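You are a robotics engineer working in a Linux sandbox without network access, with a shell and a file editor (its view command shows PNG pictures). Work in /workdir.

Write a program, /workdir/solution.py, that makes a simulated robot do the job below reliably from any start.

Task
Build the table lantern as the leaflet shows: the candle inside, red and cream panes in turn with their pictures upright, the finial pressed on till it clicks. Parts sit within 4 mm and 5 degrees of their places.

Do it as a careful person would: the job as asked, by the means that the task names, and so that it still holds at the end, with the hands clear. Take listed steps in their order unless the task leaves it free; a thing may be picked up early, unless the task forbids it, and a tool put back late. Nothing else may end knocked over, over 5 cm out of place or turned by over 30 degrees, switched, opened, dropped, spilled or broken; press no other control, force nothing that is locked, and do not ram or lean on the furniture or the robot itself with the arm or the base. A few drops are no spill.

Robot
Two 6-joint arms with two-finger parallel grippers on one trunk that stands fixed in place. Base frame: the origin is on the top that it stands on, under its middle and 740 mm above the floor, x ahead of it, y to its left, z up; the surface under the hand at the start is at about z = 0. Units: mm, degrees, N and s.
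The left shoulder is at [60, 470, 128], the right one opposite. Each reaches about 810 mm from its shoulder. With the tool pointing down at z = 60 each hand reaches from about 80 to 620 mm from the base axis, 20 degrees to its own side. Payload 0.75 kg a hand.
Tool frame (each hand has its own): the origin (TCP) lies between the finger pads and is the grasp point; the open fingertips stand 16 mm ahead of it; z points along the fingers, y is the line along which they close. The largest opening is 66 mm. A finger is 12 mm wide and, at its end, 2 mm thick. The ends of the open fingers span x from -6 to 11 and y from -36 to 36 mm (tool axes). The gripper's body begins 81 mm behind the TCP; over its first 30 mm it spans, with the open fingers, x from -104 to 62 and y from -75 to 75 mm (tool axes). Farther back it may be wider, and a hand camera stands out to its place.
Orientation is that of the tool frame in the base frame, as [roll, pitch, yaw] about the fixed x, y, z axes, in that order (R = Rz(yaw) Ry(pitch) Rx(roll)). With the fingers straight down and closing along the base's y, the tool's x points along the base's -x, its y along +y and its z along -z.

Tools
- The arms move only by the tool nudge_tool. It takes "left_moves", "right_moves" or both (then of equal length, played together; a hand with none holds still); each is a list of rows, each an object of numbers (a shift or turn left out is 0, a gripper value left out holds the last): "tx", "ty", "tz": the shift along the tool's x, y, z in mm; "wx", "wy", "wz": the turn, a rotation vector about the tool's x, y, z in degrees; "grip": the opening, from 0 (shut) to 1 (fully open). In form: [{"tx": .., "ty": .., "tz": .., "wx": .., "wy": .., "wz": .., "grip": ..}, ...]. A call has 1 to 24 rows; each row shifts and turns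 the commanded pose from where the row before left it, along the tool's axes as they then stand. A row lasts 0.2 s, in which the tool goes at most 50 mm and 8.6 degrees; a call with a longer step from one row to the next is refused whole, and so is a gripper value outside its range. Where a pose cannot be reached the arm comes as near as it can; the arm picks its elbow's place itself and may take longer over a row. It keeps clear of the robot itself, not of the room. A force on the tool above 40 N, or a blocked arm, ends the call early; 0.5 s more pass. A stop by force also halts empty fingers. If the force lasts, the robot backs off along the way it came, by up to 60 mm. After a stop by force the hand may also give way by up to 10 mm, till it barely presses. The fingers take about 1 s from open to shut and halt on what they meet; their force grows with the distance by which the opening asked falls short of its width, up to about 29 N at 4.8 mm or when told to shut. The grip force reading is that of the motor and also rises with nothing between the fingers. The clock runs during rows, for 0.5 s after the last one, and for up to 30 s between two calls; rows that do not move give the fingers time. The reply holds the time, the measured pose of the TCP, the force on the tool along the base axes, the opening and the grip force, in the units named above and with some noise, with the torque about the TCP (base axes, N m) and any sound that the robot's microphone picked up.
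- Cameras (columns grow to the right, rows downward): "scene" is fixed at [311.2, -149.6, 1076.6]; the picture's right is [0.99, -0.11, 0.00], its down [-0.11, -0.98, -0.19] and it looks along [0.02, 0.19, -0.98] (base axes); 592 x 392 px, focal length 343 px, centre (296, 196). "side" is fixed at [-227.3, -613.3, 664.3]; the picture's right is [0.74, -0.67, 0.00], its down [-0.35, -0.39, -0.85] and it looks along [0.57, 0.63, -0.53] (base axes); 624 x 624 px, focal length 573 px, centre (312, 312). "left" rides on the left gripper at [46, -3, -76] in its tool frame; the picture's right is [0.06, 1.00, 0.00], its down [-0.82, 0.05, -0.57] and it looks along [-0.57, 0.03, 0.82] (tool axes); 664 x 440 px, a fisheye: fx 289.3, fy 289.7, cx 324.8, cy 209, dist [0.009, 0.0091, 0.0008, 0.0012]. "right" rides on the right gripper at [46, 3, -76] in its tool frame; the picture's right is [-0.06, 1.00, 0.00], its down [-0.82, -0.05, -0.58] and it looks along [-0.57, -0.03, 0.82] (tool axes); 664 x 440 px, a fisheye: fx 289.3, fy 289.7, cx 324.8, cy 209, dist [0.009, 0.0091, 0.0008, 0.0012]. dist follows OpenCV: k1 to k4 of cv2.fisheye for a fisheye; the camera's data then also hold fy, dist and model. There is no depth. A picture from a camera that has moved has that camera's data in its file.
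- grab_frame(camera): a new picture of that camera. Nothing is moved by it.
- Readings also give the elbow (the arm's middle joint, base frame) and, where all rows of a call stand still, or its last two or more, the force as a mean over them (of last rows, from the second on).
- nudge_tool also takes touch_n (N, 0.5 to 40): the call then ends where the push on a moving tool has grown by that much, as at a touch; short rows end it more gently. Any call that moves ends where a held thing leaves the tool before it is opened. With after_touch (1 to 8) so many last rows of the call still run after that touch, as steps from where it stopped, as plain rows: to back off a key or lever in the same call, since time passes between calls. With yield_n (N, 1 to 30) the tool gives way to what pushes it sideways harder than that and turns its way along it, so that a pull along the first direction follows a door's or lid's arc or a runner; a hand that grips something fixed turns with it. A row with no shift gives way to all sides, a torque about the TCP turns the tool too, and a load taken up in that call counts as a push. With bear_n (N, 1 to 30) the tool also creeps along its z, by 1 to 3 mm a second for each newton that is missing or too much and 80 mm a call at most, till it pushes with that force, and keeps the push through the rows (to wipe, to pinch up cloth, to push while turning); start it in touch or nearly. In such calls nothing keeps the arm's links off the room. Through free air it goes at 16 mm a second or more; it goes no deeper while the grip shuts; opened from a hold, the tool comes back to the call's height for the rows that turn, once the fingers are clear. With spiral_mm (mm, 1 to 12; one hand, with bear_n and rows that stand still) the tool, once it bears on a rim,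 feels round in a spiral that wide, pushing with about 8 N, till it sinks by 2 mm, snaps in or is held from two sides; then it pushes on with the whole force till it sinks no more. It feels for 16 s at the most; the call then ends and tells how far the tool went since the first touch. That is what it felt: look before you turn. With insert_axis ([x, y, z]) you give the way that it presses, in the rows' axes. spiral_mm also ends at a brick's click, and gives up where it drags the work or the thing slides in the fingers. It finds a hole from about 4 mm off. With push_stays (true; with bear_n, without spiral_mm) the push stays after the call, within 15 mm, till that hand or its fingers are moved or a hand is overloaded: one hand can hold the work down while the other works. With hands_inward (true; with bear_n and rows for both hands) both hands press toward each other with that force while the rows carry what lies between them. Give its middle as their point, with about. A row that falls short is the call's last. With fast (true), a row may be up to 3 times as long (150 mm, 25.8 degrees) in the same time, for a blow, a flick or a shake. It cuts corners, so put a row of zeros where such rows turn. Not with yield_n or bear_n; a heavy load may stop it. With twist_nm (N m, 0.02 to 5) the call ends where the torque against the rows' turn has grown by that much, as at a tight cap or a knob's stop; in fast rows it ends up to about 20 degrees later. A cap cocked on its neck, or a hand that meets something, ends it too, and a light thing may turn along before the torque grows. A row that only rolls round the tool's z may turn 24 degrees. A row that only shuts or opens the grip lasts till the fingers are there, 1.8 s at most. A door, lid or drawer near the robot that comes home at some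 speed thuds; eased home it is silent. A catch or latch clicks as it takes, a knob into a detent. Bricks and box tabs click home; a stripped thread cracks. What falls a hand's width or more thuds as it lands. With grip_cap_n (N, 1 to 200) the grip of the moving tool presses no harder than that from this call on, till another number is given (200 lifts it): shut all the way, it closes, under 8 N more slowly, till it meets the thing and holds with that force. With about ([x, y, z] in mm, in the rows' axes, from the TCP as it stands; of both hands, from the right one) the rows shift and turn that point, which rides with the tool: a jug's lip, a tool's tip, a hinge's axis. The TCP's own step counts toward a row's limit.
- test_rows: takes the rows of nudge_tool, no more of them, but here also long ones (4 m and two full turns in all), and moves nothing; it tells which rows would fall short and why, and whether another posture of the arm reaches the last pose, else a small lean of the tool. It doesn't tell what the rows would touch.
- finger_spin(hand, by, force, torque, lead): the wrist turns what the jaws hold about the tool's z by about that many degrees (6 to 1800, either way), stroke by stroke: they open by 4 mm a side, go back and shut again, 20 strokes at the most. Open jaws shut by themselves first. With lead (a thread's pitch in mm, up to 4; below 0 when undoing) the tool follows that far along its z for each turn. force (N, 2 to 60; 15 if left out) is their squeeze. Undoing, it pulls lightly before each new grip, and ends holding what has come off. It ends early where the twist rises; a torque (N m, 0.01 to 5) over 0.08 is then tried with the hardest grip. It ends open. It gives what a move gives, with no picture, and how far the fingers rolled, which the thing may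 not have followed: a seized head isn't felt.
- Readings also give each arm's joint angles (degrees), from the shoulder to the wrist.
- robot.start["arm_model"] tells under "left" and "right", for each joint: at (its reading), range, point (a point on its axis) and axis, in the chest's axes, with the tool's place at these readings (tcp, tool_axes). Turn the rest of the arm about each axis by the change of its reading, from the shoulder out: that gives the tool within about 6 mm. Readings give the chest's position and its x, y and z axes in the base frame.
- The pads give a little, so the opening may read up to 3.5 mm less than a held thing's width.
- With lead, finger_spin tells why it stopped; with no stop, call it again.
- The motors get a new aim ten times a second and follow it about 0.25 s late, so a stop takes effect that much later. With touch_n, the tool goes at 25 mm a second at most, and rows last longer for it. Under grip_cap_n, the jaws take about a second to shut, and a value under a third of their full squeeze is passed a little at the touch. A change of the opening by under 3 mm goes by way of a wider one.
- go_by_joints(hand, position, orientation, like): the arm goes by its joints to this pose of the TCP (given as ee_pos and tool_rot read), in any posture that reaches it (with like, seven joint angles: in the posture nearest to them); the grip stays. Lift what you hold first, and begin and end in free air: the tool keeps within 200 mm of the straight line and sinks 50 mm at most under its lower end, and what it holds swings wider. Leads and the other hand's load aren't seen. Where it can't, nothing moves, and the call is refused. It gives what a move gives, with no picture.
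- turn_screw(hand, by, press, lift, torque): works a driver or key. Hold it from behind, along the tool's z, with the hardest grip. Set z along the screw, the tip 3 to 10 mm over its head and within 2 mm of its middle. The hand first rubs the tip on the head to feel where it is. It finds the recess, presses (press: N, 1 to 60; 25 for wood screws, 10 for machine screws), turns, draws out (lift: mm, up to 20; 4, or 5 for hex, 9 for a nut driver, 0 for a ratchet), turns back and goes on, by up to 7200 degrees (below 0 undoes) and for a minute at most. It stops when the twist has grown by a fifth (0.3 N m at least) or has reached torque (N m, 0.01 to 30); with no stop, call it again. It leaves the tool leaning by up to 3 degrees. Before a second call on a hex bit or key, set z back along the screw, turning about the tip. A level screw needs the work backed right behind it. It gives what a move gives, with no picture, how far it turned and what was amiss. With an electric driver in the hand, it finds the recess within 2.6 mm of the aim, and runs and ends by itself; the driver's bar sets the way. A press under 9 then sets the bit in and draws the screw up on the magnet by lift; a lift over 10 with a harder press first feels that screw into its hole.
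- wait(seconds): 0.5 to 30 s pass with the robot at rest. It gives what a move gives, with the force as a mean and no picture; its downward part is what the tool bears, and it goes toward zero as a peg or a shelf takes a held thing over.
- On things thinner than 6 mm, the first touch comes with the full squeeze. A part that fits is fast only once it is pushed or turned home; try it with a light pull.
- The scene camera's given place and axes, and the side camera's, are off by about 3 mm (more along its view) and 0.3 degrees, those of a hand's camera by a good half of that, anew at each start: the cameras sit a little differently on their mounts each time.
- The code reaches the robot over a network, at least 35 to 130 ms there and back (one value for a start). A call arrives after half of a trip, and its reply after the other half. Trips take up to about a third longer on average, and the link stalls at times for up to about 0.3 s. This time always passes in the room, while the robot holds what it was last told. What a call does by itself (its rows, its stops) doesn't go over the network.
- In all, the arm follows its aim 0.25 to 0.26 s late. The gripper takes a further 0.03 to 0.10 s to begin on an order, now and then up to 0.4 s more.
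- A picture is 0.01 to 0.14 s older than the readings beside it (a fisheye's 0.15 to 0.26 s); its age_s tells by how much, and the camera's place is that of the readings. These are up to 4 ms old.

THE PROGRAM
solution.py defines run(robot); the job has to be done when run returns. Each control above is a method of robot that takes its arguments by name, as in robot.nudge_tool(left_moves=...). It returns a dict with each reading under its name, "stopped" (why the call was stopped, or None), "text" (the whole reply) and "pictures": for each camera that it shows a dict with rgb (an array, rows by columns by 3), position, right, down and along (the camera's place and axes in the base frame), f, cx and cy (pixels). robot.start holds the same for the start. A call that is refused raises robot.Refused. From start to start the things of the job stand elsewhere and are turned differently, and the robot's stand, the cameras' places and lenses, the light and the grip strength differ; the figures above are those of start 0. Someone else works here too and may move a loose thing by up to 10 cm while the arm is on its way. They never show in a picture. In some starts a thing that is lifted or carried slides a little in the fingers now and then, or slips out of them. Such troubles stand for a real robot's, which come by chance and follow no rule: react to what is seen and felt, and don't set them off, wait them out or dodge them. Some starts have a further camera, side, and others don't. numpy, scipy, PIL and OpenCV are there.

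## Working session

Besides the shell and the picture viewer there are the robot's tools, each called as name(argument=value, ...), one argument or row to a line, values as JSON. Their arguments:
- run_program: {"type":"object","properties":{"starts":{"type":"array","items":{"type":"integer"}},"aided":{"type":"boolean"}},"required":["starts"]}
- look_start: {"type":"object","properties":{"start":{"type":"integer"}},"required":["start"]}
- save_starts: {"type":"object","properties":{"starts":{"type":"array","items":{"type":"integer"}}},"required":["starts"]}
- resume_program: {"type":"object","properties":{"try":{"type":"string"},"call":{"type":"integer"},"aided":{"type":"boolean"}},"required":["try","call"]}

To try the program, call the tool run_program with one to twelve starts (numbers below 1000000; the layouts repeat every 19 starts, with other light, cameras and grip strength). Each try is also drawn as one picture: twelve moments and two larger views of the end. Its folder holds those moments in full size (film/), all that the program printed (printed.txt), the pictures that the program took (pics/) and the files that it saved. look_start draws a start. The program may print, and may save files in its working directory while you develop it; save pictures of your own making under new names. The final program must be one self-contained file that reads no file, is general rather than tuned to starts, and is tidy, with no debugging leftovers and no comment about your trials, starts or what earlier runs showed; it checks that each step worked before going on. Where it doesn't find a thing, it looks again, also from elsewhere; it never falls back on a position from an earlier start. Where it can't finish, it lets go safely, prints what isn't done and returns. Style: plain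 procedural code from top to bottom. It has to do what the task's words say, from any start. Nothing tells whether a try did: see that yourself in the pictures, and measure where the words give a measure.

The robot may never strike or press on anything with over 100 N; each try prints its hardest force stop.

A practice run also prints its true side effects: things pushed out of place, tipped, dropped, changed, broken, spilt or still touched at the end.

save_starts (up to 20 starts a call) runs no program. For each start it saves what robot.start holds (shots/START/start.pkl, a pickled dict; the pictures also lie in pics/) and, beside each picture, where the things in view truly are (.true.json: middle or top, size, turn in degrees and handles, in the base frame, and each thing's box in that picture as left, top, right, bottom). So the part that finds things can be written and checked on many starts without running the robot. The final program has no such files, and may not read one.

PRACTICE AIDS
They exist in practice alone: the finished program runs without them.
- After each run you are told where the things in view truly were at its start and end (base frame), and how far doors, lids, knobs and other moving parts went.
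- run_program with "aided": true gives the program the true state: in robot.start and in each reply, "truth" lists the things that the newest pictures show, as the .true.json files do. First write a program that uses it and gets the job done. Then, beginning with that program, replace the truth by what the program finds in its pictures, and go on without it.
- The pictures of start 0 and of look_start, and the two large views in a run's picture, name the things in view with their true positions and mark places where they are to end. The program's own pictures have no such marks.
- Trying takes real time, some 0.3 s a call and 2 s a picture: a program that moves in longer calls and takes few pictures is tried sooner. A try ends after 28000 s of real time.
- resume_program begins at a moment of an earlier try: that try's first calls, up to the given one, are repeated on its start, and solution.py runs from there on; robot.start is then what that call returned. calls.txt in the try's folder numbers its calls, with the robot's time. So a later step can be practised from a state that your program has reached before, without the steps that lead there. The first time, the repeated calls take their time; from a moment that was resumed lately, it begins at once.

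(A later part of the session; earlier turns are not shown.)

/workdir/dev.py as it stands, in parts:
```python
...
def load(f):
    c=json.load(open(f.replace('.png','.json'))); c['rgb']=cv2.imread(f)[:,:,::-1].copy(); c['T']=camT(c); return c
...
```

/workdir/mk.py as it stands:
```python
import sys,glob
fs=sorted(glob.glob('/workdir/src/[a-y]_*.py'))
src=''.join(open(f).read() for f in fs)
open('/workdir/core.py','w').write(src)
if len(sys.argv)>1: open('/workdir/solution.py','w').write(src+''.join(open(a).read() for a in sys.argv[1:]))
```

```bash
cd /workdir; cat exp/base.py exp/e1.py exp/e2.py; cat dv.py dev.py lg.py lay.py mont.py; ls runs; cat shots/0/pics/000_scene.true.json | head -c 3000
```

```text
import pickle
np.set_printoptions(precision=2,suppress=True,linewidth=200)
LOG=[]
def truth(r,name,near=None):
    t=[a for a in r['truth'] if a['name']==name]
    if near is not None: t.sort(key=lambda a:norm(np.array(a['centre'][:2])-near[:2]))
    return t[0] if t else None
def tpose(r,name,near=None):
    t=truth(r,name,near);return flat(*t['centre'][:2],t['foot_top_z'][0],t['yaw'])
def go(w,h,T,tol=3.0,stride=30,n=6):
    drive(w,h,line_path(w,h,[T],stride),1)
    for k in range(n):
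        e=gap(T,tool_pose(w,h))
        if norm(e[:3])<tol: break
        drive(w,h,line_path(w,h,[T]))
    print('go',h,T[:3,3],k,gap(tool_pose(w,h),T),w['reply']['stopped'],w['reply'][h+'_contact_force'],[(k,v) for k,v in w['reply'].items() if 'sound' in k or 'leant' in k])
def keep(v,tag,out):
    LOG.append(dict(tag=tag,v={k:a for k,a in v.items() if k not in('light','ridges','rgb')},rgb=v['rgb'].astype(np.uint8),out=out))
def see(w,h,names,tag=''):
    v=hand_view(w,h);out={}
    for name in names:
        T=thing_pose(w,name)
        f=fit([v],{'plinth':plinth_outline,'rack':rack_outline}[name],T,1.5*doubt(w,v,T,name),w['bodies'])
        g=gap(f['T'],T)
        if f['share']>.6 and f['count']>60: learn(w,v,name,f)
        print(' see',len(LOG),name,'%.2f %d'%(f['share'],f['count']),g,w['x'][ERRORS[name]],w['x'][ERRORS[h]][:9])
        out[name]=f
    keep(v,tag,out)
    return v,out
def run(robot):
    try: run2(robot)
    finally: pickle.dump(LOG,open('log.pkl','wb'))
def run2(robot):
    if norm(np.array(truth(robot.start,'lantern plinth')['centre'][:2])-(362,-28))<5: expA(robot)
    else: expB(robot)
def expA(robot):
    w=make_world(robot)
    K=flat(346,260,0,0)
    set_thing(w,'plinth',tpose(robot.start,'lantern plinth'),4,1);set_thing(w,'rack',K,4,1)
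    w['bodies']=[(PANE_BODY,K@flat(x,y,5)) for x in(0,90) for y in(-90,0,90)]+[(POST_BODY,K@flat(-105,y,7)) for y in np.arange(6)*45-112.5]
    go(w,'right',grip_pose((300,-350,230),0),20)
    h='left'
    for a in [((300,300,230),0),((300,200,210),-60),((310,60,200),-60,10),((320,50,150),-120,10),((300,20,150),-10,20)]:
        go(w,h,grip_pose(*a),5);see(w,h,['plinth','rack'],'cal')
    P=thing_pose(w,'plinth');set_grip(w,h,0)
    go(w,h,grip_pose((*P[:2,3],80),-58,20),2);see(w,h,['plinth'],'above')
    go(w,h,grip_pose((*(P[:2,3]+(-2,3)),36),-58,20),2,10);see(w,h,['plinth'],'in')
    for a in (.25,.5,.75,1):
        go(w,h,grip_pose((*(P[:2,3]*(1-a)+a*np.array([280,20])),36),-58,20),4,5,2)
        print(truth(w['reply'],'lantern plinth'))
    go(w,h,grip_pose((288,14,38),-58,20),3,5);go(w,h,grip_pose((288,14,120),-58,20),3,15);set_grip(w,h,66)
    loosen(w,'plinth',50,5);set_thing(w,'plinth',tpose(robot.grab_frame(camera='scene'),'lantern plinth'),3,2)
    go(w,h,grip_pose((270,50,170),-58,0));see(w,h,['plinth'],'moved')
    for n,(y,top) in enumerate([(-112.5,132.5),(-67.5,124)]):
        go(w,h,grip_pose((241,260+y,260),-60,20),5)
        go(w,h,grip_pose((241,260+y,175),-60,20),2);v,o=see(w,h,['rack'],'over')
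        post=thing_pose(w,'rack')@flat(-105,y,7);w['bodies'].pop(6)
        f=fit([v],post_outline,post,spread_of([2,2,.7],[.7,.7,.01]),[(b,thing_pose(w,'rack')) for b in BAR_BODIES]);print('post',f['share'],f['count'],gap(f['T'],post));LOG[-1]['out']['post']=f
        post=f['T'];grasp=flat(0,0,0,-60)@grip_pose((-2,0,top),0,20);set_grip(w,h,30)
        go(w,h,post@raised(grasp,20),1.5);go(w,h,post@grasp,1.0,10);see(w,h,['rack'],'at')
        set_grip(w,h,0,3);print('width',w[h]['opening'],w['reply'][h+'_finger_force'])
        v,o=see(w,h,['rack'],'gripped');inhand=inv(v['tool'])@post
        go(w,h,raised(post@grasp,30),3,8);go(w,h,raised(post@grasp,135),5)
        def held(tag,names=[]):
            nonlocal inhand
            v,o=see(w,h,names,tag);T=v['tool']@inhand
            f=fit([v],post_outline,T,spread_of(1.0,[2,2,.01],T,v['tool'][:3,3]));LOG[-1]['out']['post']=f
            new=inv(v['tool'])@f['T'];print(' held %.2f %d'%(f['share'],f['count']),motion(inv(inhand)@new),motion(new@grasp),np.sqrt((f['spread']**2).sum(1)));inhand=new
            return o
        held('held')
        go(w,h,grip_pose((280,20,250),-60,20),5);held('held')
        if n==0:
            go(w,'right',grip_pose((300,-140,200),85,55),10);see(w,'right',[],'obs');go(w,'right',grip_pose((300,-350,230),0),20)
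        P=thing_pose(w,'plinth');hole=flat(0,0,DECK,60*n)@flat(66,0);hole=hole@flat(0,0,0,-yaw_of(P@hole))
        for dz in (30,6):
            go(w,h,raised(P@hole,dz)@inv(inhand),1.0,15);P=held('hole',['plinth'])['plinth']['T']
        for dz in (2,0,-2,-4,-6,-8,-10,-12,-14,-16):
            drive(w,h,line_path(w,h,[raised(P@hole,dz)@inv(inhand)]),0,learning=dz>0)
            print(dz,motion(inv(P@hole)@tool_pose(w,h)@inhand),w['reply'][h+'_contact_force'],w['reply']['text'][-100:] if 'sound' in w['reply']['text'] else '')
        held('in',['plinth'])
        set_grip(w,h,30,2);go(w,h,raised(tool_pose(w,h),40),5,10);see(w,h,['plinth'],'after');print(truth(w['reply'],'lantern post',(P@hole)[:3,3]))
        go(w,h,grip_pose((280,20,260),-60,20),5)
def expB(robot):
    w=make_world(robot);w['bodies']=[]
    set_thing(w,'plinth',tpose(robot.start,'lantern plinth'),1,1)
    R=tpose(robot.start,'lantern roof');F=tpose(robot.start,'brass finial');C=tpose(robot.start,'battery candle');P=thing_pose(w,'plinth')
    h='right'
    for a in [((250,-150,220),70),((240,-60,170),70,10),((250,-30,150),130,10),((220,-40,150),10,10)]:
        go(w,h,grip_pose(*a),5);see(w,h,['plinth'],'cal')
    # candle
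    go(w,h,grip_pose((*C[:2,3],160),70,10));see(w,h,[],'candle');go(w,h,grip_pose((*C[:2,3],100),70,10),2);see(w,h,[],'candle')
    go(w,h,grip_pose((*C[:2,3],C[2,3]+48),70,10),1.5,10);set_grip(w,h,0,3);print('width',w[h]['opening']);see(w,h,[],'candle')
    go(w,h,grip_pose((*C[:2,3],140),70,10));go(w,h,grip_pose((*P[:2,3],140),70,10));see(w,h,['plinth'],'candle held');go(w,h,grip_pose((*P[:2,3],82),70,10),1);see(w,h,['plinth'],'candle held')
    for z in range(76,52,-3):
        drive(w,h,line_path(w,h,[grip_pose((*P[:2,3],z),70,10)]),0,learning=False);print(z,tool_pose(w,h)[:3,3]-P[:3,3],w['reply'][h+'_contact_force'])
    set_grip(w,h,66,2);go(w,h,grip_pose((*P[:2,3],180),70,10),5,15);see(w,h,['plinth'],'candle in');print(truth(w['reply'],'battery candle'))
    # roof
    for a in [((*(R[:2,3]-(40,0)),200),0,0),((*R[:2,3],150),90,10),((*R[:2,3],120),40,10)]:
        go(w,h,grip_pose(*a),2);see(w,h,[],'roof')
    go(w,h,grip_pose((*R[:2,3],R[2,3]+61),40,10),1.5,10);see(w,h,[],'roof');set_grip(w,h,0,3);print('width',w[h]['opening']);see(w,h,[],'roof')
    go(w,h,grip_pose((*R[:2,3],120),40,10),3,10);see(w,h,[],'roof held')
    go(w,h,grip_pose((300,-150,300),60,10),5);see(w,h,[],'roof held')
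    go(w,h,grip_pose((300,-80,280),80,50),5);see(w,h,[],'roof held')
    go(w,'left',grip_pose((300,200,230),-90,40),10);see(w,'left',[],'under');go(w,'left',grip_pose((300,110,190),-90,65),10);see(w,'left',[],'under')
    go(w,'left',grip_pose((300,250,260),-90,20),10)
    go(w,h,grip_pose((300,-150,300),60,10),5);go(w,h,grip_pose((*R[:2,3],120),40,10),3);see(w,h,[],'roof held')
    go(w,h,grip_pose((*R[:2,3],R[2,3]+61),40,10),1.5,6,2);set_grip(w,h,66,2);go(w,h,grip_pose((*R[:2,3],170),40,10),3);see(w,h,[],'roof');R=tpose(w['reply'],'lantern roof');print(truth(w['reply'],'lantern roof'))
    # finial
    go(w,h,grip_pose((*F[:2,3],170),70,10));see(w,h,[],'finial');go(w,h,grip_pose((*F[:2,3],70),70,10),2);see(w,h,[],'finial')
    go(w,h,grip_pose((*F[:2,3],F[2,3]+21),70,10),1.5,10);see(w,h,[],'finial');set_grip(w,h,0,3);print('width',w[h]['opening']);see(w,h,[],'finial')
    go(w,h,grip_pose((*F[:2,3],170),70,10));go(w,h,grip_pose((*R[:2,3],170),40,10));see(w,h,[],'finial held')
    go(w,h,grip_pose((*R[:2,3],R[2,3]+21+80),40,10),1);see(w,h,[],'finial held')
    for z in range(74,44,-2):
        drive(w,h,line_path(w,h,[grip_pose((*R[:2,3],R[2,3]+21+z),40,10)]),0,learning=False);print(z,tool_pose(w,h)[:3,3]-R[:3,3]-(0,0,21),w['reply'][h+'_contact_force'],w['reply']['stopped'],[k for k in w['reply'] if not k.startswith(('left','right','chest'))])
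    print(w['reply']['text']);see(w,h,[],'finial on');set_grip(w,h,66,2);go(w,h,grip_pose((*R[:2,3],170),40,10),3);see(w,h,[],'roof');print(truth(w['reply'],'brass finial'))
def run2(robot):
    if norm(np.array(truth(robot.start,'lantern plinth')['centre'][:2])-(362,-28))<5: expA(robot)
    else: expB(robot)
def expA(robot):
    w=make_world(robot)
    K=flat(346,260,0,0)
    set_thing(w,'plinth',tpose(robot.start,'lantern plinth'),4,1);set_thing(w,'rack',K,4,1)
    w['bodies']=[(PANE_BODY,K@flat(x,y,5)) for x in(0,90) for y in(-90,0,90)]+[(POST_BODY,K@flat(-105,y,7)) for y in np.arange(6)*45-112.5]
    go(w,'right',grip_pose((300,-350,230),0),20)
    h='left'
    for a in [((300,300,230),0),((300,200,210),-60),((310,60,200),-60,10),((320,50,150),-120,10),((300,20,150),-10,20)]:
        go(w,h,grip_pose(*a),5);see(w,h,['plinth','rack'],'cal')
    P=thing_pose(w,'plinth');pull=np.array([290,20])-P[:2,3];a=np.arctan2(pull[1],pull[0])/DEG
    face=a+wrap(yaw_of(P)+30-a,60);G=flat(*P[:2,3],0,face)@grip_pose((45.5,0,29),-90,0);print('face',face,a)
    go(w,h,raised(G,50),2);see(w,h,['plinth'],'above');go(w,h,G,2,10);see(w,h,['plinth'],'in')
    set_grip(w,h,0,3);print('width',w[h]['opening'])
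    for a in (.25,.5,.75,1,1.05):
        T=pose((*(pull*a),0))@G
        drive(w,h,line_path(w,h,[T],4),1,learning=False)
        print(gap(tool_pose(w,h),T),w['reply'][h+'_contact_force'],w[h]['opening'],w['reply']['stopped'],truth(w['reply'],'lantern plinth'))
    T=tool_pose(w,h);drive(w,h,line_path(w,h,[T],4),1,learning=False);print(gap(tool_pose(w,h),T),w['reply'][h+'_contact_force'])
    set_grip(w,h,66,2);print(gap(tool_pose(w,h),T));go(w,h,raised(tool_pose(w,h),80),5,10)
    for T in (grip_pose((100,100,220),-90,0),grip_pose((70,60,220),-90,0),grip_pose((81,20,40),-90,0),grip_pose((300,-200,200),-90,0)):
        print({k:v for k,v in robot.test_rows(left_moves=rows_between(w[h]['aim'],T,100,30)).items() if k!='truth'})
    loosen(w,'plinth',50,5);set_thing(w,'plinth',tpose(robot.grab_frame(camera='scene'),'lantern plinth'),3,2)
    go(w,h,grip_pose((270,50,170),-58,0));see(w,h,['plinth'],'moved')
    for n,(y,top) in enumerate([(-112.5,132.5),(-67.5,123)]):
        go(w,h,grip_pose((241,260+y,260),-60,20),5)
        go(w,h,grip_pose((241,260+y,175),-60,20),2);v,o=see(w,h,['rack'],'over')
        post=thing_pose(w,'rack')@flat(-105,y,7);w['bodies'].pop(6)
        f=fit([v],post_outline,post,spread_of([2,2,.7],[.7,.7,.01]),[(b,thing_pose(w,'rack')) for b in BAR_BODIES]);print('post',f['share'],f['count'],gap(f['T'],post));LOG[-1]['out']['post']=f
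        post=f['T'];grasp=flat(0,0,0,-60)@grip_pose((-2,0,top),0,20);set_grip(w,h,30)
        go(w,h,post@raised(grasp,20),1.5);go(w,h,post@grasp,1.0,10);see(w,h,['rack'],'at')
        set_grip(w,h,0,3);print('width',w[h]['opening'],w['reply'][h+'_finger_force'])
        v,o=see(w,h,['rack'],'gripped');inhand=inv(v['tool'])@post
        go(w,h,raised(post@grasp,30),3,8);go(w,h,raised(post@grasp,135),5)
        def held(tag,names=[]):
            nonlocal inhand
            v,o=see(w,h,names,tag);T=v['tool']@inhand
            f=fit([v],post_outline,T,spread_of(1.0,[2,2,.01],T,v['tool'][:3,3]));LOG[-1]['out']['post']=f
            new=inv(v['tool'])@f['T'];print(' held %.2f %d'%(f['share'],f['count']),motion(inv(inhand)@new),motion(new@grasp),np.sqrt((f['spread']**2).sum(1)));inhand=new
            return o
        held('held')
        go(w,h,grip_pose((280,20,250),-60,20),5);held('held')
        if n==5:
            go(w,'right',grip_pose((300,-140,200),85,55),10);see(w,'right',[],'obs');go(w,'right',grip_pose((300,-350,230),0),20)
        P=thing_pose(w,'plinth');hole=flat(0,0,DECK,60*n)@flat(66,0);hole=hole@flat(0,0,0,-yaw_of(P@hole))
        for dz in (30,6):
            go(w,h,raised(P@hole,dz)@inv(inhand),1.0,15);P=held('hole',['plinth'])['plinth']['T']
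        for dz in (2,0,-2,-4,-6,-8,-10,-12,-14,-16):
            drive(w,h,line_path(w,h,[raised(P@hole,dz)@inv(inhand)]),0,learning=dz>0)
            print(dz,motion(inv(P@hole)@tool_pose(w,h)@inhand),w['reply'][h+'_contact_force'],w['reply']['text'][-100:] if 'sound' in w['reply']['text'] else '')
        held('in',['plinth'])
        set_grip(w,h,30,2);go(w,h,raised(tool_pose(w,h),40),5,10);see(w,h,['plinth'],'after');print(truth(w['reply'],'lantern post',(P@hole)[:3,3]))
        go(w,h,grip_pose((280,20,260),-60,20),5)
def expB(robot):
    w=make_world(robot);w['bodies']=[]
    set_thing(w,'plinth',tpose(robot.start,'lantern plinth'),1,1)
    R=tpose(robot.start,'lantern roof');F=tpose(robot.start,'brass finial');C=tpose(robot.start,'battery candle');P=thing_pose(w,'plinth')
    h='right'
    for a in [((250,-150,220),70),((240,-60,170),70,10),((250,-30,150),130,10),((220,-40,150),10,10)]:
        go(w,h,grip_pose(*a),5);see(w,h,['plinth'],'cal')
    # candle
    go(w,h,grip_pose((*C[:2,3],160),70,10));see(w,h,[],'candle');go(w,h,grip_pose((*C[:2,3],100),70,10),2);see(w,h,[],'candle')
    go(w,h,grip_pose((*C[:2,3],C[2,3]+48),70,10),1.5,10);set_grip(w,h,0,3);print('width',w[h]['opening']);see(w,h,[],'candle')
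    go(w,h,grip_pose((*C[:2,3],140),70,10));go(w,h,grip_pose((*P[:2,3],140),70,10));see(w,h,['plinth'],'candle held');go(w,h,grip_pose((*P[:2,3],82),70,10),1);see(w,h,['plinth'],'candle held')
    for z in range(76,52,-3):
        drive(w,h,line_path(w,h,[grip_pose((*P[:2,3],z),70,10)]),0,learning=False);print(z,tool_pose(w,h)[:3,3]-P[:3,3],w['reply'][h+'_contact_force'])
    set_grip(w,h,66,2);go(w,h,grip_pose((*P[:2,3],180),70,10),5,15);see(w,h,['plinth'],'candle in');print(truth(w['reply'],'battery candle'))
    # roof
    for a in [((*(R[:2,3]-(40,0)),200),0,0),((*R[:2,3],150),90,10),((*R[:2,3],120),40,10)]:
        go(w,h,grip_pose(*a),2);see(w,h,[],'roof')
    go(w,h,grip_pose((*R[:2,3],R[2,3]+61),40,10),1.5,10);see(w,h,[],'roof');set_grip(w,h,0,3);print('width',w[h]['opening']);see(w,h,[],'roof')
    go(w,h,grip_pose((*R[:2,3],120),40,10),3,10);see(w,h,[],'roof held')
    go(w,h,grip_pose((300,-150,300),60,10),5);see(w,h,[],'roof held')
    go(w,h,grip_pose((300,-80,280),80,50),5);see(w,h,[],'roof held')
    go(w,'left',grip_pose((300,200,230),-90,40),10);see(w,'left',[],'under');go(w,'left',grip_pose((300,110,190),-90,65),10);see(w,'left',[],'under')
    go(w,'left',grip_pose((300,250,260),-90,20),10)
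    go(w,h,grip_pose((300,-150,300),60,10),5);go(w,h,grip_pose((*R[:2,3],120),40,10),3);see(w,h,[],'roof held')
    go(w,h,grip_pose((*R[:2,3],R[2,3]+61),40,10),1.5,6,2);set_grip(w,h,66,2);go(w,h,grip_pose((*R[:2,3],170),40,10),3);see(w,h,[],'roof');R=tpose(w['reply'],'lantern roof');print(truth(w['reply'],'lantern roof'))
    # finial
    go(w,h,grip_pose((*F[:2,3],170),70,10));see(w,h,[],'finial');go(w,h,grip_pose((*F[:2,3],70),70,10),2);see(w,h,[],'finial')
    go(w,h,grip_pose((*F[:2,3],F[2,3]+21),70,10),1.5,10);see(w,h,[],'finial');set_grip(w,h,0,3);print('width',w[h]['opening']);see(w,h,[],'finial')
    go(w,h,grip_pose((*F[:2,3],170),70,10));go(w,h,grip_pose((*R[:2,3],170),40,10));see(w,h,[],'finial held')
    go(w,h,grip_pose((*R[:2,3],R[2,3]+21+80),40,10),1);see(w,h,[],'finial held')
    for z in range(74,44,-2):
        drive(w,h,line_path(w,h,[grip_pose((*R[:2,3],R[2,3]+21+z),40,10)]),0,learning=False);print(z,tool_pose(w,h)[:3,3]-R[:3,3]-(0,0,21),w['reply'][h+'_contact_force'],w['reply']['stopped'],[k for k in w['reply'] if not k.startswith(('left','right','chest'))])
    print(w['reply']['text']);see(w,h,[],'finial on');set_grip(w,h,66,2);go(w,h,grip_pose((*R[:2,3],170),40,10),3);see(w,h,[],'roof');print(truth(w['reply'],'brass finial'))
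from core import *
import core,pickle,json,glob,os,time,sys
from dev import gam,grid,save,plot,poseT,JJ
from scipy.optimize import least_squares
np.set_printoptions(precision=2,suppress=True,linewidth=220)
def loadpic(f):
    c=json.load(open(f.replace('.png','.json'))); c['rgb']=cv2.imread(f)[:,:,::-1].copy(); return c
def show(view,items,s=2,boxp=None,pad=15,bodies=()):
    "items: (outline,T) pairs or point arrays"
    P=[]
    for it in items:
        if isinstance(it,tuple):
            e=visible_edges(view,it[0],it[1],it[2] if len(it)>2 else bodies);P.append(project(view,apply(it[1],e[:,:3])))
        else: P.append(project(view,it))
    im=gam(np.clip(view['rgb'],0,255))
    if boxp is None:
        A=np.concatenate(P) if P else np.zeros((0,2))
        boxp=(0,0,im.shape[1],im.shape[0]) if len(A)==0 else (max(0,int(A[:,0].min())-pad),max(0,int(A[:,1].min())-pad),int(A[:,0].max())+pad,int(A[:,1].max())+pad)
    x0,y0,x1,y1=boxp
    im=cv2.resize(im[y0:y1,x0:x1],None,fx=s,fy=s,interpolation=cv2.INTER_CUBIC)
    for uv,col in zip(P,[(0,255,0),(0,255,255),(255,0,255),(255,255,0)]*9):
        for u,v in uv:
            if abs(u)<5000 and abs(v)<5000: cv2.circle(im,(int(((u-x0+.5)*s-.5)*8),int(((v-y0+.5)*s-.5)*8)),4,col,-1,cv2.LINE_AA,3)
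    return im
def rect(view,T,a,b,ra,rb,s=5,step=10):
    A,B=np.meshgrid(np.arange(ra[0]*s,ra[1]*s)/s,np.arange(rb[0]*s,rb[1]*s)/s)
    X=apply(T,A[...,None]*np.array(a,float)+B[...,None]*np.array(b,float))
    im=np.clip(cv2.remap(view['rgb'],project(view,X).astype(np.float32),None,cv2.INTER_CUBIC),0,255)
    return grid(im,ra,rb,s,step)
import numpy as np, cv2, pickle, json, glob, os
from scipy.spatial.transform import Rotation as Rot
from scipy.optimize import least_squares
from scipy import ndimage
np.set_printoptions(precision=2,suppress=True,linewidth=200)
def T_(R=np.eye(3),p=(0,0,0)):
    T=np.eye(4);T[:3,:3]=R;T[:3,3]=p;return T
def Rz(a): return Rot.from_euler('z',a,degrees=True).as_matrix()
def rv(v): return Rot.from_rotvec(v,degrees=True).as_matrix()
def vec(T): return np.r_[T[:3,3],Rot.from_matrix(T[:3,:3]).as_rotvec(degrees=True)]
def mat(v): return T_(rv(v[3:]),v[:3])
inv=np.linalg.inv
def ap(T,P): return P@T[:3,:3].T+T[:3,3]
def camT(c):
    R=np.array([c['right'],c['down'],c['along']],float).T
    U,_,V=np.linalg.svd(R); return T_(U@V,c['position'])
def load(f):
    c=json.load(open(f.replace('.png','.json'))); c['rgb']=cv2.imread(f)[:,:,::-1].copy(); c['T']=camT(c); return c
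def proj(c,X):
    if c.get('dist') is not None and c.get('model')=='fisheye':
        r=np.hypot(X[...,0],X[...,1])+1e-9; t=np.arctan2(r,X[...,2]); k=c['dist'];t2=t*t
        s=t*(1+t2*(k[0]+t2*(k[1]+t2*(k[2]+t2*k[3]))))/r
    else: s=1/X[...,2]
    return np.stack([c['f']*X[...,0]*s+c['cx'],c.get('fy',c['f'])*X[...,1]*s+c['cy']],-1)
def ray(c,uv):
    uv=np.asarray(uv,float);x=(uv[...,0]-c['cx'])/c['f'];y=(uv[...,1]-c['cy'])/c.get('fy',c['f'])
    if c.get('model')=='fisheye':
        d=np.hypot(x,y)+1e-9;t=d.copy();k=c['dist']
        for _ in range(8):
            t2=t*t;t=d/(1+t2*(k[0]+t2*(k[1]+t2*(k[2]+t2*k[3]))))
        return np.stack([x/d*np.sin(t),y/d*np.sin(t),np.cos(t)],-1)
    v=np.stack([x,y,np.ones_like(x)],-1);return v/np.linalg.norm(v,axis=-1,keepdims=True)
def samp(im,uv):
    uv=np.asarray(uv,np.float32)
    return cv2.remap(im,uv[...,0],uv[...,1],cv2.INTER_LINEAR,borderMode=cv2.BORDER_REPLICATE)
def plane(c,Tco,o,a,b,ra,rb,s=4):
    "picture rectified onto a plane (object frame); Tco object->camera"
    A,B=np.meshgrid(np.arange(ra[0]*s,ra[1]*s)/s,np.arange(rb[0]*s,rb[1]*s)/s)
    X=np.array(o,float)+A[...,None]*np.array(a,float)+B[...,None]*np.array(b,float)
    uv=proj(c,ap(Tco,X)).astype(np.float32)
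    return cv2.remap(c['rgb'],uv[...,0],uv[...,1],cv2.INTER_CUBIC)
def gam(im): return (255*(im/255.)**0.7).astype(np.uint8)
def grid(im,ra,rb,s,step=10):
    im=np.ascontiguousarray(gam(im))
    for a in range(int(np.ceil(ra[0]/step))*step,int(ra[1]),step):
        x=int((a-ra[0])*s);im[:,x]=(im[:,x]*0.6+np.array([0,100,100])).astype(np.uint8);cv2.putText(im,str(a),(x+1,10),0,0.35,(255,255,255))
    for b in range(int(np.ceil(rb[0]/step))*step,int(rb[1]),step):
        y=int((b-rb[0])*s);im[y]=(im[y]*0.6+np.array([0,100,100])).astype(np.uint8);cv2.putText(im,str(b),(0,y-1),0,0.35,(255,255,255))
    return im
def save(f,ims,nc=None):
    if isinstance(ims,np.ndarray): ims=[ims]
    nc=nc or len(ims)
    H=max(i.shape[0] for i in ims);W=max(i.shape[1] for i in ims)
    ims=[cv2.copyMakeBorder(np.ascontiguousarray(i),0,H-i.shape[0],0,W-i.shape[1],0) for i in ims]
    while len(ims)%nc: ims.append(ims[0]*0)
    cv2.imwrite(f,np.vstack([np.hstack(ims[i:i+nc]) for i in range(0,len(ims),nc)])[:,:,::-1])
def over(c,uvs,s=2,box=None,cols=((0,255,0),(0,255,255),(255,0,255),(255,255,0))):
    im=gam(c['rgb'])
    if box is None: box=(0,0,im.shape[1],im.shape[0])
    x0,y0,x1,y1=box
    im=cv2.resize(im[y0:y1,x0:x1],None,fx=s,fy=s,interpolation=cv2.INTER_CUBIC)
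    if isinstance(uvs,np.ndarray): uvs=[uvs]
    for uv,col in zip(uvs,cols):
        for u,v in uv:
            if np.isfinite(u) and abs(u)<5000 and abs(v)<5000: cv2.circle(im,(int(((u-x0+.5)*s-.5)*8),int(((v-y0+.5)*s-.5)*8)),6,col,-1,cv2.LINE_AA,3)
    return im
def rpy(a): return Rot.from_euler('xyz',a,degrees=True).as_matrix()
def poseT(r,h): return T_(rpy(r[h+'_tool_rot']),r[h+'_ee_pos'])
JJ=[0,1,3,4,5,6]
def fk(m,q,jac=False):
    T=T_(p=(0,0,128.));ax=[];pt=[]
    for k,j in enumerate(JJ):
        a=np.array(m['axis'][j],float);a/=np.linalg.norm(a);p=np.array(m['point'][j],float)
        ax.append(T[:3,:3]@a);pt.append(ap(T,p))
        R=rv(a*(q[k]-m['at'][j]));T=T@T_(R,p-R@p)
    A=np.array(m['tool_axes'],float).T;U,_,V=np.linalg.svd(A)
    T=T@T_(U@V,m['tcp'])
    if jac: return T,np.array([np.r_[np.cross(a,T[:3,3]-p)*np.pi/180,a] for a,p in zip(ax,pt)]).T
    return T
def diff(A,B): return np.r_[A[:3,3]-B[:3,3],Rot.from_matrix(A[:3,:3]@B[:3,:3].T).as_rotvec(degrees=True)]
def ik(m,T,q):
    q=np.array(q,float)
    for _ in range(20):
        F,J=fk(m,q,True);d=np.linalg.solve(J,diff(T,F));q+=np.clip(d,-20,20)
        if abs(d).max()<1e-5:break
    return q
def plot(series,W=600,H=300,title='',line=True):
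    im=np.full((H,W,3),255,np.uint8);cols=[(200,0,0),(0,0,220),(0,140,0),(200,0,200),(0,150,150),(120,120,0)]
    X=np.concatenate([np.asarray(s[0],float) for s in series]);Y=np.concatenate([np.asarray(s[1],float) for s in series])
    x0,x1,y0,y1=np.nanmin(X),np.nanmax(X)+1e-9,np.nanmin(Y),np.nanmax(Y)+1e-9
    f=lambda x,y:(int(45+(x-x0)/(x1-x0)*(W-55)),int(H-20-(y-y0)/(y1-y0)*(H-40)))
    for t in np.linspace(0,1,5):
        y=y0+t*(y1-y0);x=x0+t*(x1-x0)
        cv2.line(im,f(x0,y),f(x1,y),(220,220,220));cv2.putText(im,'%.2f'%y,(0,f(x0,y)[1]),0,0.35,(0,0,0))
        cv2.putText(im,'%.1f'%x,(f(x,y0)[0]-20,H-5),0,0.35,(0,0,0))
    for (x,y),c in zip(series,cols*5):
        p=[f(a,b) for a,b in zip(x,y) if np.isfinite(b)]
        for a in p: cv2.circle(im,a,2,c,-1)
        if line:
            for a,b in zip(p,p[1:]): cv2.line(im,a,b,c,1,cv2.LINE_AA)
    cv2.putText(im,title,(60,12),0,0.45,(0,0,0));return im
from dv import *
def load_log(run):
    L=pickle.load(open(f'runs/{run}/log.pkl','rb'))
    for e in L:
        if 'rgb' in e:
            v=e['v'];v['rgb']=e['rgb'].astype(np.float32);v['light']=(v['rgb']/255)**GAMMA
    return L
if __name__=='__main__':
    L=load_log(sys.argv[1]);print([(i,e['tag']) for i,e in enumerate(L)])
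    if len(sys.argv)>2:
        save('v/a.png',[gam(L[int(i)]['rgb']) for i in sys.argv[3:]],int(sys.argv[2]))
from dv import *
def things(s):
    out={}
    for f in sorted(glob.glob(f'shots/{s}/pics/*.true.json')):
        for t in json.load(open(f))['things']:
            key=(t['name'],tuple(np.round(t['centre'][:2])))
            out[key]=t
    return list(out.values())
def layout(s):
    th=things(s);L={}
    for n,k in [('lantern plinth','plinth'),('lantern roof','roof'),('battery candle','candle'),('brass finial','finial')]:
        a=[t for t in th if t['name']==n]
        L[k]=flat(*a[0]['centre'][:2],a[0]['foot_top_z'][0],a[0]['yaw']) if a else None
    red=sorted([t for t in th if t['name']=='red pane'],key=lambda t:t['centre'][1])
    if len(red)==3:
        d=np.array(red[2]['centre'])-red[0]['centre']
        L['rack']=flat(*red[1]['centre'][:2],0,np.degrees(np.arctan2(-d[0],d[1])))
    return L
if __name__=='__main__':
    for s in range(19):
        L=layout(s);st=pickle.load(open(f'shots/{s}/start.pkl','rb'))
        sl=np.array(st['arm_model']['left']['point'][1]);sr=np.array(st['arm_model']['right']['point'][1])
        f=lambda T:'(%4.0f %4.0f %2.0f %4.0f)'%(*T[:3,3],yaw_of(T)) if T is not None else 'None'
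        print(s,*[k[:3]+f(L.get(k)) for k in('rack','plinth','roof','candle','finial')],'dL %.0f dR %.0f'%(norm(L['plinth'][:2,3]-sl[:2]),norm(L['plinth'][:2,3]-sr[:2])),sl,st['right_ee_pos'])
import sys,cv2,numpy as np
# mont.py out ncols scale file[:x0,y0,x1,y1] ...
out,nc,sc=sys.argv[1],int(sys.argv[2]),float(sys.argv[3])
ims=[]
for a in sys.argv[4:]:
    f,_,c=a.partition(':'); im=cv2.imread(f)
    if c:
        x0,y0,x1,y1=map(int,c.split(',')); im=im[y0:y1,x0:x1]
    im=(255*(im/255.)**0.75).astype(np.uint8)
    ims.append(cv2.resize(im,None,fx=sc,fy=sc,interpolation=cv2.INTER_CUBIC if sc>=1 else cv2.INTER_AREA))
H=max(i.shape[0] for i in ims);W=max(i.shape[1] for i in ims)
ims=[cv2.copyMakeBorder(i,0,H-i.shape[0],0,W-i.shape[1],0) for i in ims]
while len(ims)%nc: ims.append(ims[0]*0)
cv2.imwrite(out,np.vstack([np.hstack(ims[i:i+nc]) for i in range(0,len(ims),nc)]))
002_start1
003_start14
004_start14
005_start14
006_start0
006_start15
007_start0
008_start1
009_start1
{"time_s": 0.0, "things": [{"name": "lantern plinth", "centre": [362.0, -28.0, 13.0], "size": [176.0, 152.0, 26.0], "yaw": -86.0, "tilt": 0, "foot_top_z": [0.0, 26.0], "box": [285, 197, 336, 252]}, {"name": "battery candle", "centre": [194.0, -83.0, 38.0], "size": [38.0, 38.0, 75.0], "yaw": 151.0, "tilt": 0, "foot_top_z": [0.0, 75.0]}, {"name": "lantern post", "centre": [241.0, 372.0, 69.0], "size": [13.0, 13.0, 124.0], "yaw": -90.0, "tilt": 0, "foot_top_z": [7.0, 131.0], "box": [254, 90, 261, 109]}, {"name": "red pane", "centre": [346.0, 350.0, 62.0], "size": [50.0, 5.0, 113.0], "yaw": -90.0, "tilt": 0, "foot_top_z": [5.0, 118.0], "box": [289, 88, 293, 118]}, {"name": "lantern post", "centre": [241.0, 327.0, 69.0], "size": [13.0, 13.0, 124.0], "yaw": -90.0, "tilt": 0, "foot_top_z": [7.0, 131.0], "box":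 [255, 103, 262, 121]}, {"name": "cream pane", "centre": [436.0, 350.0, 62.0], "size": [50.0, 5.0, 113.0], "yaw": -90.0, "tilt": 0, "foot_top_z": [5.0, 118.0], "box": [317, 86, 322, 115]}, {"name": "lantern post", "centre": [241.0, 282.0, 69.0], "size": [13.0, 13.0, 124.0], "yaw": -90.0, "tilt": 0, "foot_top_z": [7.0, 131.0], "box": [256, 118, 264, 134]}, {"name": "red pane", "centre": [346.0, 260.0, 62.0], "size": [50.0, 5.0, 113.0], "yaw": -90.0, "tilt": 0, "foot_top_z": [5.0, 118.0], "box": [292, 116, 296, 144]}, {"name": "lantern post", "centre": [241.0, 237.0, 69.0], "size": [13.0, 13.0, 124.0], "yaw": -90.0, "tilt": 0, "foot_top_z": [7.0, 131.0], "box": [257, 132, 265, 148]}, {"name": "cream pane", "centre": [436.0, 260.0, 62.0], "size": [50.0, 5.0, 113.0], "yaw": -90.0, "tilt": 0, "foot_top_z": [5.0, 118.0], "box": [320, 113, 326, 141]}, {"name": "lantern post", "centre": [241.0, 192.0, 69.0], "size": [13.0, 13.0, 124.0], "yaw": -90.0, "tilt": 0, "foot_top_z": [7.0, 131.0], "box": [258, 146, 266, 161]}, {"name": "red pane", "centre": [346.0, 170.0, 62.0], "size": [50.0, 5.0, 113.0], "yaw": -90.0, "tilt": 0, "foot_top_z": [5.0, 118.0], "box": [295, 144, 299, 170]}, {"name": "lantern post", "centre": [241.0, 147.0, 69.0], "size": [13.0, 13.0, 124.0], "yaw": -90.0, "tilt": 0, "foot_top_z": [7.0, 131.0], "box": [260, 161, 267, 172]}, {"name": "cream pane", "centre": [436.0, 170.0, 62.0], "size": [50.0, 5.0, 113.0], "yaw": -90.0, "tilt": 0, "foot_top_z": [5.0, 118.0], "box": [323, 141, 330, 167]}, {"name": "lantern roof", "centre": [352.0, -305.0, 41.0], "size": [192.0, 166.0, 71.0], "yaw": -93.0, "tilt": 0, "foot_top_z": [5.0, 76.0], "box": [287, 284, 346, 352]}, {"name": "brass finial", "centre": [193.0, -185.0, 25.0], "size": [26.0, 26.0, 39.0], "yaw": 65.0, "tilt":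 0, "foot_top_z": [5.0, 44.0], "box": [255, 276, 263, 285]}]}
```

View /workdir/start0/pics/000_side.png

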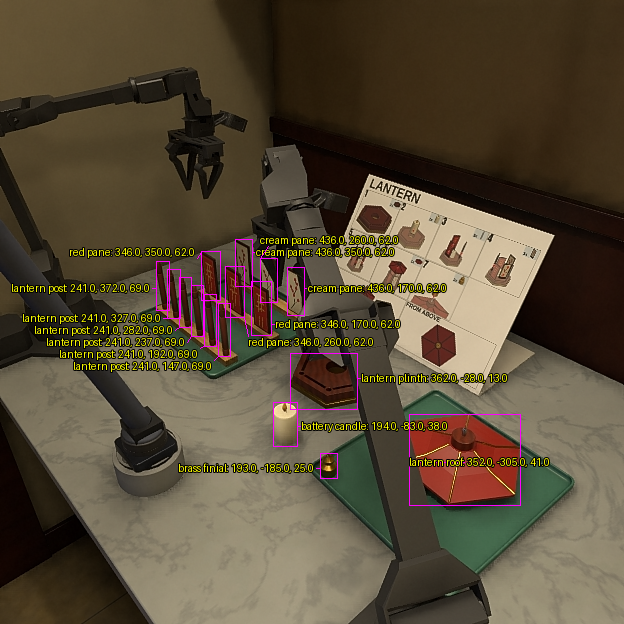

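View /workdir/start0/pics/000_scene.png

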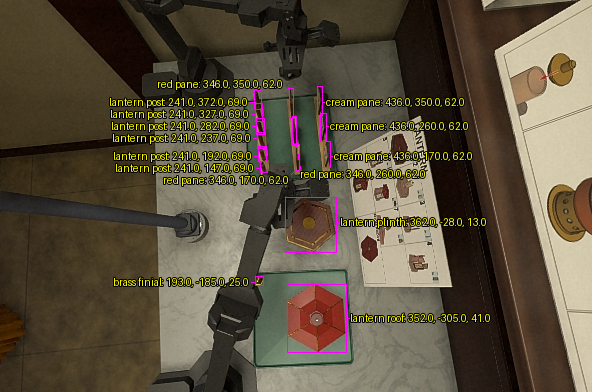

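```bash
cd /workdir; cat exp/e3.py exp/e4.py; tail -n 42 runs/005_start14/printed.txt | cut -c1-220; python3 mk.py; python3 lay.py | cut -c1-140; python3 - <<'E'
import pickle
st=pickle.load(open('shots/0/start.pkl','rb'))
m=st['arm_model']['left']
for k in m: print(k,m[k])
E
```

```text
def run2(robot):
    w=make_world(robot);h='left';arm=w[h];ch=arm['chain']
    go(w,'right',grip_pose((300,-350,230),0),20)
    rnd=np.random.default_rng(0)
    for T in (grip_pose((300,-30,190),-60,20),grip_pose((230,60,190),-130,20)):
        go(w,h,T,3)
        q0=arm['q'].copy();up=solve(ch,raised(T,10),q0)-solve(ch,T,q0);print('up',up,'q',q0)
        band=np.array([.4,1.5,.9,1.4,.6,.4])
        for style,n in (('quick',2),('slow',8),('slower',20)):
            back=up+np.sign(up)*(band+0.15)
            out=[]
            for k in range(12):
                d=np.zeros(6) if k<4 else rnd.normal(0,1,6)*0.12
                aim=q0+d-np.sign(up)*band/2+np.array([0,-.8,0,0,0,0])
                edge=aim+back-np.sign(up)*band*0.9
                aims=[aim+back,aim+back]+[edge+(aim-edge)*t for t in np.linspace(0,1,n+1)]
                send(w,h,[forward(ch,a) for a in aims],0)
                out.append(np.r_[aim-arm['q'],gap(forward(ch,arm['q']),forward(ch,q0+d))[:3]])
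                LOG.append((style,aim,arm['q'].copy()))
            print(style);print(np.array(out));print('sd',np.std(out,0))
        aim=arm['q']+np.array([0,-.8,0,0,0,0]);ramp=[]
        for k in list(range(30))+list(range(30,-30,-1)):
            a=aim+k*np.array([.03,.06,.04,.06,.03,.03]);send(w,h,[forward(ch,a)],0);ramp.append(np.r_[a,arm['q']])
        LOG.append(('ramp',np.array(ramp)))
def run2(robot):
    w=make_world(robot);h='left';arm=w[h];ch=arm['chain']
    go(w,'right',grip_pose((300,-350,230),0),20)
    rnd=np.random.default_rng(0)
    def log(tag): LOG.append((tag,arm['aim'].copy(),{k:v for k,v in w['reply'].items() if k.startswith('left')}))
    for T in (grip_pose((290,-20,140),-60,20),grip_pose((260,40,140),-130,20)):
        go(w,h,raised(T,60),3);go(w,h,T,3)
        for k in range(8): take_reply(w,robot.wait(seconds=0.5));log('rest')
        q0=arm['q'].copy();up=solve(ch,raised(T,10),q0)-solve(ch,T,q0);print('up',up,'q',q0)
        band=np.array([.4,1.5,.9,1.4,.6,.4])
        for style,n in (('quick',1),('slow',6)):
            back=up+np.sign(up)*(band+0.15)
            for k in range(10):
                d=np.zeros(6) if k<5 else rnd.normal(0,1,6)*0.12
                aim=q0+d-np.sign(up)*band/2+np.array([0,-.8,0,0,0,0])
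                edge=aim+back-np.sign(up)*band*0.9
                aims=[aim+back,aim+back]+[edge+(aim-edge)*t for t in np.linspace(0,1,n+1)]
                send(w,h,[forward(ch,a) for a in aims],0);log(style)
                take_reply(w,robot.wait(seconds=0.5));log(style+'2')
        aim=arm['q']+np.array([0,-.8,0,0,0,0])
        for k in list(range(24))+list(range(24,-24,-1)):
            a=aim+k*np.array([.03,.06,.05,.06,.04,.03]);send(w,h,[forward(ch,a)],0);log('ramp')
go left [343.61 222.15 106.83] 1 [ 0.24 -0.25 -0.04 -0.33 -0.05  0.06] None [0.3, -0.1, 2.8]
 see rack 0.94 99 [ 0.2   1.09 -1.33 -0.02  0.21 -0.11] [342.72 312.48   0.49] [-0.43  0.5  -0.52 -0.97  3.25 -3.37  0.2  -0.65 -1.61]
width 48.4 33.2
 see rack 0.82 101 [-0.77  0.67  0.92  0.31  0.04  0.09] [342.57 312.44   0.53] [-0.42  0.48 -0.56 -0.97  3.29 -3.34  0.24 -0.8  -1.45]
go left [343.61 222.15 136.83] 0 [ 1.76  0.42 -0.87 -0.1   0.05  0.07] None [0.1, -1.0, -5.5]
go left [343.61 222.15 246.83] 0 [-3.2  -0.55  0.4   0.04  0.01 -0.35] None [0.7, -0.6, -4.6]
 held 0.62 205 [-0.33 -1.23  1.07 -0.15  0.27  0.02] [-0.22 -0.14 -1.46  0.04  0.55  0.04] [0.13 0.13 0.16 0.14 0.14 0.41]
go left [330.  20. 240.] 0 [-1.06 -1.67 -2.96  0.46 -0.01 -0.19] None [-3.2, 7.1, -2.6]
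 held 0.66 208 [ 0.16 -0.3  -2.67 -0.2  -0.11 -0.05] [ 0.76 -0.07  1.02  0.24  0.44  0.02] [0.12 0.12 0.17 0.13 0.14 0.37]
go left [330.   0. 170.] 0 [ 1.11  1.37 -0.73 -0.13  0.24  0.1 ] None [-0.1, 0.6, 3.1]
 held 0.69 207 [-0.03  0.    0.01  0.04 -0.    0.08] [ 0.79 -0.15  1.    0.17  0.43 -0.04] [0.12 0.12 0.16 0.13 0.13 0.38]
go right [ 330. -250.  200.] 0 [-0.3 -1.3  1.1 -0.9 -0.6 -0. ] None [-6.2, -5.4, -3.8]
go right [340. -90.  70.] 0 [ 4.1  -3.7  -2.3  -0.59 -0.48 -0.72] None [-4.5, -5.0, 2.8]
go right [ 330. -250.  200.] 0 [-1.7  -1.8  -0.8  -0.33 -0.09  0.1 ] None [1.4, 0.7, -5.0]
slot yaw -114.87597829606955
go left [250.   0. 200.] 1 [-0.05 -0.26 -2.13  0.41  0.04  0.11] None [4.5, -11.1, 2.2]
go left [157.6  -19.88 160.21] 2 [ 0.43 -0.22  0.75 -0.04 -0.09 -0.24] None [1.2, -3.0, -2.5]
 see plinth 1.00 101 [-0.79 -0.95  0.82 -0.22  0.07 -0.13] [181.58  32.3  -24.87] [-0.45  0.52 -0.54 -0.92  3.26 -3.36  0.26 -0.82 -1.71]
 held 0.68 207 [-0.3  -0.01  0.11  0.01  0.02 -0.05] [ 0.99 -0.17  0.8   0.18  0.46  0.  ] [0.11 0.12 0.16 0.13 0.12 0.38]
go left [157.02 -20.32 138.83] 2 [-0.13 -0.37 -0.1  -0.02 -0.04  0.06] None [0.3, -1.1, -1.0]
 see plinth 1.00 87 [-0.79 -0.55  0.46 -0.13  0.06 -0.04] [181.51  32.28 -24.87] [-0.48  0.54 -0.52 -0.89  3.24 -3.39  0.28 -0.84 -1.84]
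 held 0.57 208 [ 0.19  0.02  0.28  0.01 -0.35  0.05] [ 1.3  -0.16  0.39  0.16  0.11 -0.04] [0.15 0.25 0.21 0.25 0.14 0.51]
go left [156.75 -20.72 134.25] 1 [ 0.72  0.21 -0.64  0.3  -0.09  0.02] None [2.1, -6.2, -1.9]
 see plinth 1.00 85 [-0.6  -0.51  0.5  -0.14  0.03 -0.08] [181.48  32.26 -24.87] [-0.49  0.56 -0.51 -0.87  3.23 -3.4   0.29 -0.86 -1.93]
 held 0.65 208 [-0.75 -0.04 -0.36 -0.07  0.67 -0.18] [ 1.   -0.08  0.89  0.29  0.78  0.1 ] [0.12 0.14 0.17 0.16 0.14 0.41]
2 [ 0.12 -0.45  0.95 -0.2  -0.05 -0.07] [2.8, -11.2, -0.2]
0 [-0.99 -0.43 -1.32 -0.12  0.16 -0.04] [1.0, -3.5, 1.8]
-2 [-0.84 -0.14 -1.44 -0.02  0.17  0.11] [1.1, -2.4, 7.5]
-4 [ 0.24 -0.58 -3.48  0.17 -0.02  0.07] [1.2, -3.7, 4.2]
-6 [ 0.27 -0.63 -5.48  0.16 -0.03 -0.03] [1.1, -2.2, 3.7]
-8 [ 0.47 -0.81 -7.47  0.15 -0.04 -0.14] [0.2, -2.3, 3.8]
-10 [ 0.02 -0.76 -9.65  0.14  0.06 -0.15] [0.9, -2.7, 3.9]
-12 [  0.11  -0.74 -11.36   0.14  -0.05  -0.06] [2.2, -5.1, 4.2]
-14 [ -0.2   -0.66 -12.74   0.05   0.04   0.  ] [-0.7, 1.5, 2.2]
-16 [  0.24  -0.67 -16.39   0.24  -0.15   0.17] [1.0, -3.3, 3.6]
-18 [  0.14  -0.65 -17.37   0.23  -0.05   0.07] [-3.0, 8.6, 0.2]
 see plinth 1.00 109 [-0.57 -0.26  0.22 -0.1  -0.04 -0.01] [181.43  32.28 -24.87] [-0.51  0.56 -0.5  -0.85  3.22 -3.41  0.32 -0.87 -1.98]
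 held 0.56 209 [ 0.63  0.08  0.37  0.03 -0.65 -0.16] [ 1.36 -0.05  0.36  0.31  0.13  0.27] [0.17 0.22 0.19 0.22 0.15 0.47]
go left [156.01 -20.02 172.85] 0 [ 0.46  1.17  2.32  0.05 -0.28  0.05] None [0.7, -1.4, -3.4]
 see plinth 1.00 60 [-0.   -0.22  0.42 -0.09 -0.01 -0.01] [181.43  32.28 -24.87] [-0.51  0.56 -0.5  -0.85  3.22 -3.41  0.32 -0.87 -1.98]
[[-0.18 -1.68 -0.48  0.71 -0.29 -0.3 ]
 [ 0.05 -0.22  0.41  1.05 -0.13 -0.14]]
0 rac( 346  260  0    0) pli( 362  -28  0  -86) roo( 352 -305  5  -93) can( 194  -83  0  151) fin( 193 -185  5   65) dL 582 dR 535 [ 60. 470
1 rac( 346  260  0    0) pli( 329   -9  0  -79) roo( 320 -324  5  123) can( 139 -270  0   69) fin( 456  -95  0    2) dL 549 dR 534 [ 60. 470
2 rac( 346  310  0    0) pli( 356   37  0   84) roo( 346 -262  5  -98) can( 235  111  0   91) fin( 189 -346  5 -125) dL 525 dR 587 [ 60. 470
3 rac( 290  255  0    2) pli( 289   -9  0  -88) roo( 285 -301  5  -46) can( 119   41  0   50) fin( 119 -317  0  167) dL 531 dR 515 [ 60. 470
4 rac( 396  310  0    0) pli( 367   33  0  -64) roo( 425 -219  5  100) can( 164   56  0   98) fin( 201 -138  0   74) dL 534 dR 589 [ 60. 470
5 rac( 296  260  0    0) pli( 292  -24  0  -98) roo( 323 -280  5  -90) can(  -4 -183  0  149) fin(  71 -139  0   82) dL 546 dR 503 [ 60. 470
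6 rac( 296  260  0    0) pli( 229  -12  0  -20) roo( 323 -280  5  -90) can( -12 -195  0 -121) fin( 204 -281  5   78) dL 511 dR 488 [ 60. 470
7 rac( 246  260  0    0) pli( 252   -3  0  174) roo( 273 -280  5  -90) can(  53  -82  0   32) fin(  20 -293  0  -38) dL 510 dR 505 [ 60. 470
8 rac( 274  256  0    2) pli( 260  -19  0    1) roo( 323 -280  5  -90) can(  90 -164  0 -127) fin( 111 -299  0 -130) dL 528 dR 493 [ 60. 470
9 rac( 246  260  0    0) pli( 272  -28  0  -81) roo( 273 -280  5  -90) can(  56 -157  0 -116) fin(  81  -48  0  145) dL 541 dR 490 [ 60. 470
10 rac( 346  260  0    0) pli( 385    3  0   87) roo( 375 -347  5  179) can( 122 -240  0   74) fin( 158   43  0  -41) dL 569 dR 574 [ 60. 47
11 rac( 346  310  0    0) pli( 173   41  0  -29) roo( 373 -230  5  -90) can( 239 -129  5 -109) fin(  11 -154  0   60) dL 444 dR 523 [ 60. 47
12 rac( 346  310  0    0) pli( 356   37  0  -92) roo( 355 -248  5  -97) can( 204 -277  5  103) fin( 219  -55  0    9) dL 525 dR 587 [ 60. 47
13 rac( 285  258  0    2) pli( 197  -17  0  106) roo( 323 -280  5  -90) can( 357   -7  0   83) fin(  85 -242  0   30) dL 506 dR 473 [ 60. 47
14 rac( 346  310  0    0) pli( 184   33  0  -25) roo( 373 -230  5  -90) can( 143 -148  0   14) fin( 388   76  0   88) dL 454 dR 518 [ 60. 47
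15 rac( 296  310  0    0) pli( 263   35  0  100) roo( 327 -275  5   86) can( 185 -327  5   40) fin(  96 -104  0  140) dL 480 dR 544 [ 60. 47
16 rac( 338  309  0    3) pli( 338   37  0  -85) roo( 274 -213  5   -2) can( 177   47  0   89) fin( 177 -323  5  147) dL 515 dR 578 [ 60. 47
17 rac( 296  260  0    0) pli( 186   14  0 -175) roo( 323 -280  5  -90) can( 348   37  0  -66) fin(  81 -129  0  168) dL 473 dR 500 [ 60. 47
18 rac( 346  260  0    0) pli( 255  -26  0   79) roo( 373 -280  5  -90) can( 134 -190  0   10) fin( 255 -288  5 -143) dL 533 dR 485 [ 60. 47
at [21.7, -9.08, 0.0, 92.63, -0.07, 97.2, 21.63]
range [[-175.0, 175.0], [-104.0, 70.0], [0.0, 0.0], [2.0, 178.0], [-175.0, 175.0], [-105.0, 126.0], [-175.0, 175.0]]
point [[60.0, 470.0, -48.0], [60.0, 470.0, 0.0], [60.0, 470.0, 0.0], [70.6, 465.8, 305.7], [255.3, 392.3, 328.2], [347.6, 355.5, 339.4], [346.4, 356.2, 234.7]]
axis [[0.0, 0.0, -1.0], [0.3698, 0.9291, 0.0], [0.0, 0.0, 0.0], [0.3698, 0.9291, 0.0], [-0.9232, 0.3675, -0.1125], [0.3697, 0.9292, 0.0013], [0.0116, -0.006, 0.9999]]
slides [False, False, False, False, False, False, False]
tcp [345.3, 356.7, 139.7]
tool_axes [[-0.9999, 0.0004, 0.0108], [0.0005, 1.0, 0.006], [-0.0108, 0.006, -0.9999]]
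```

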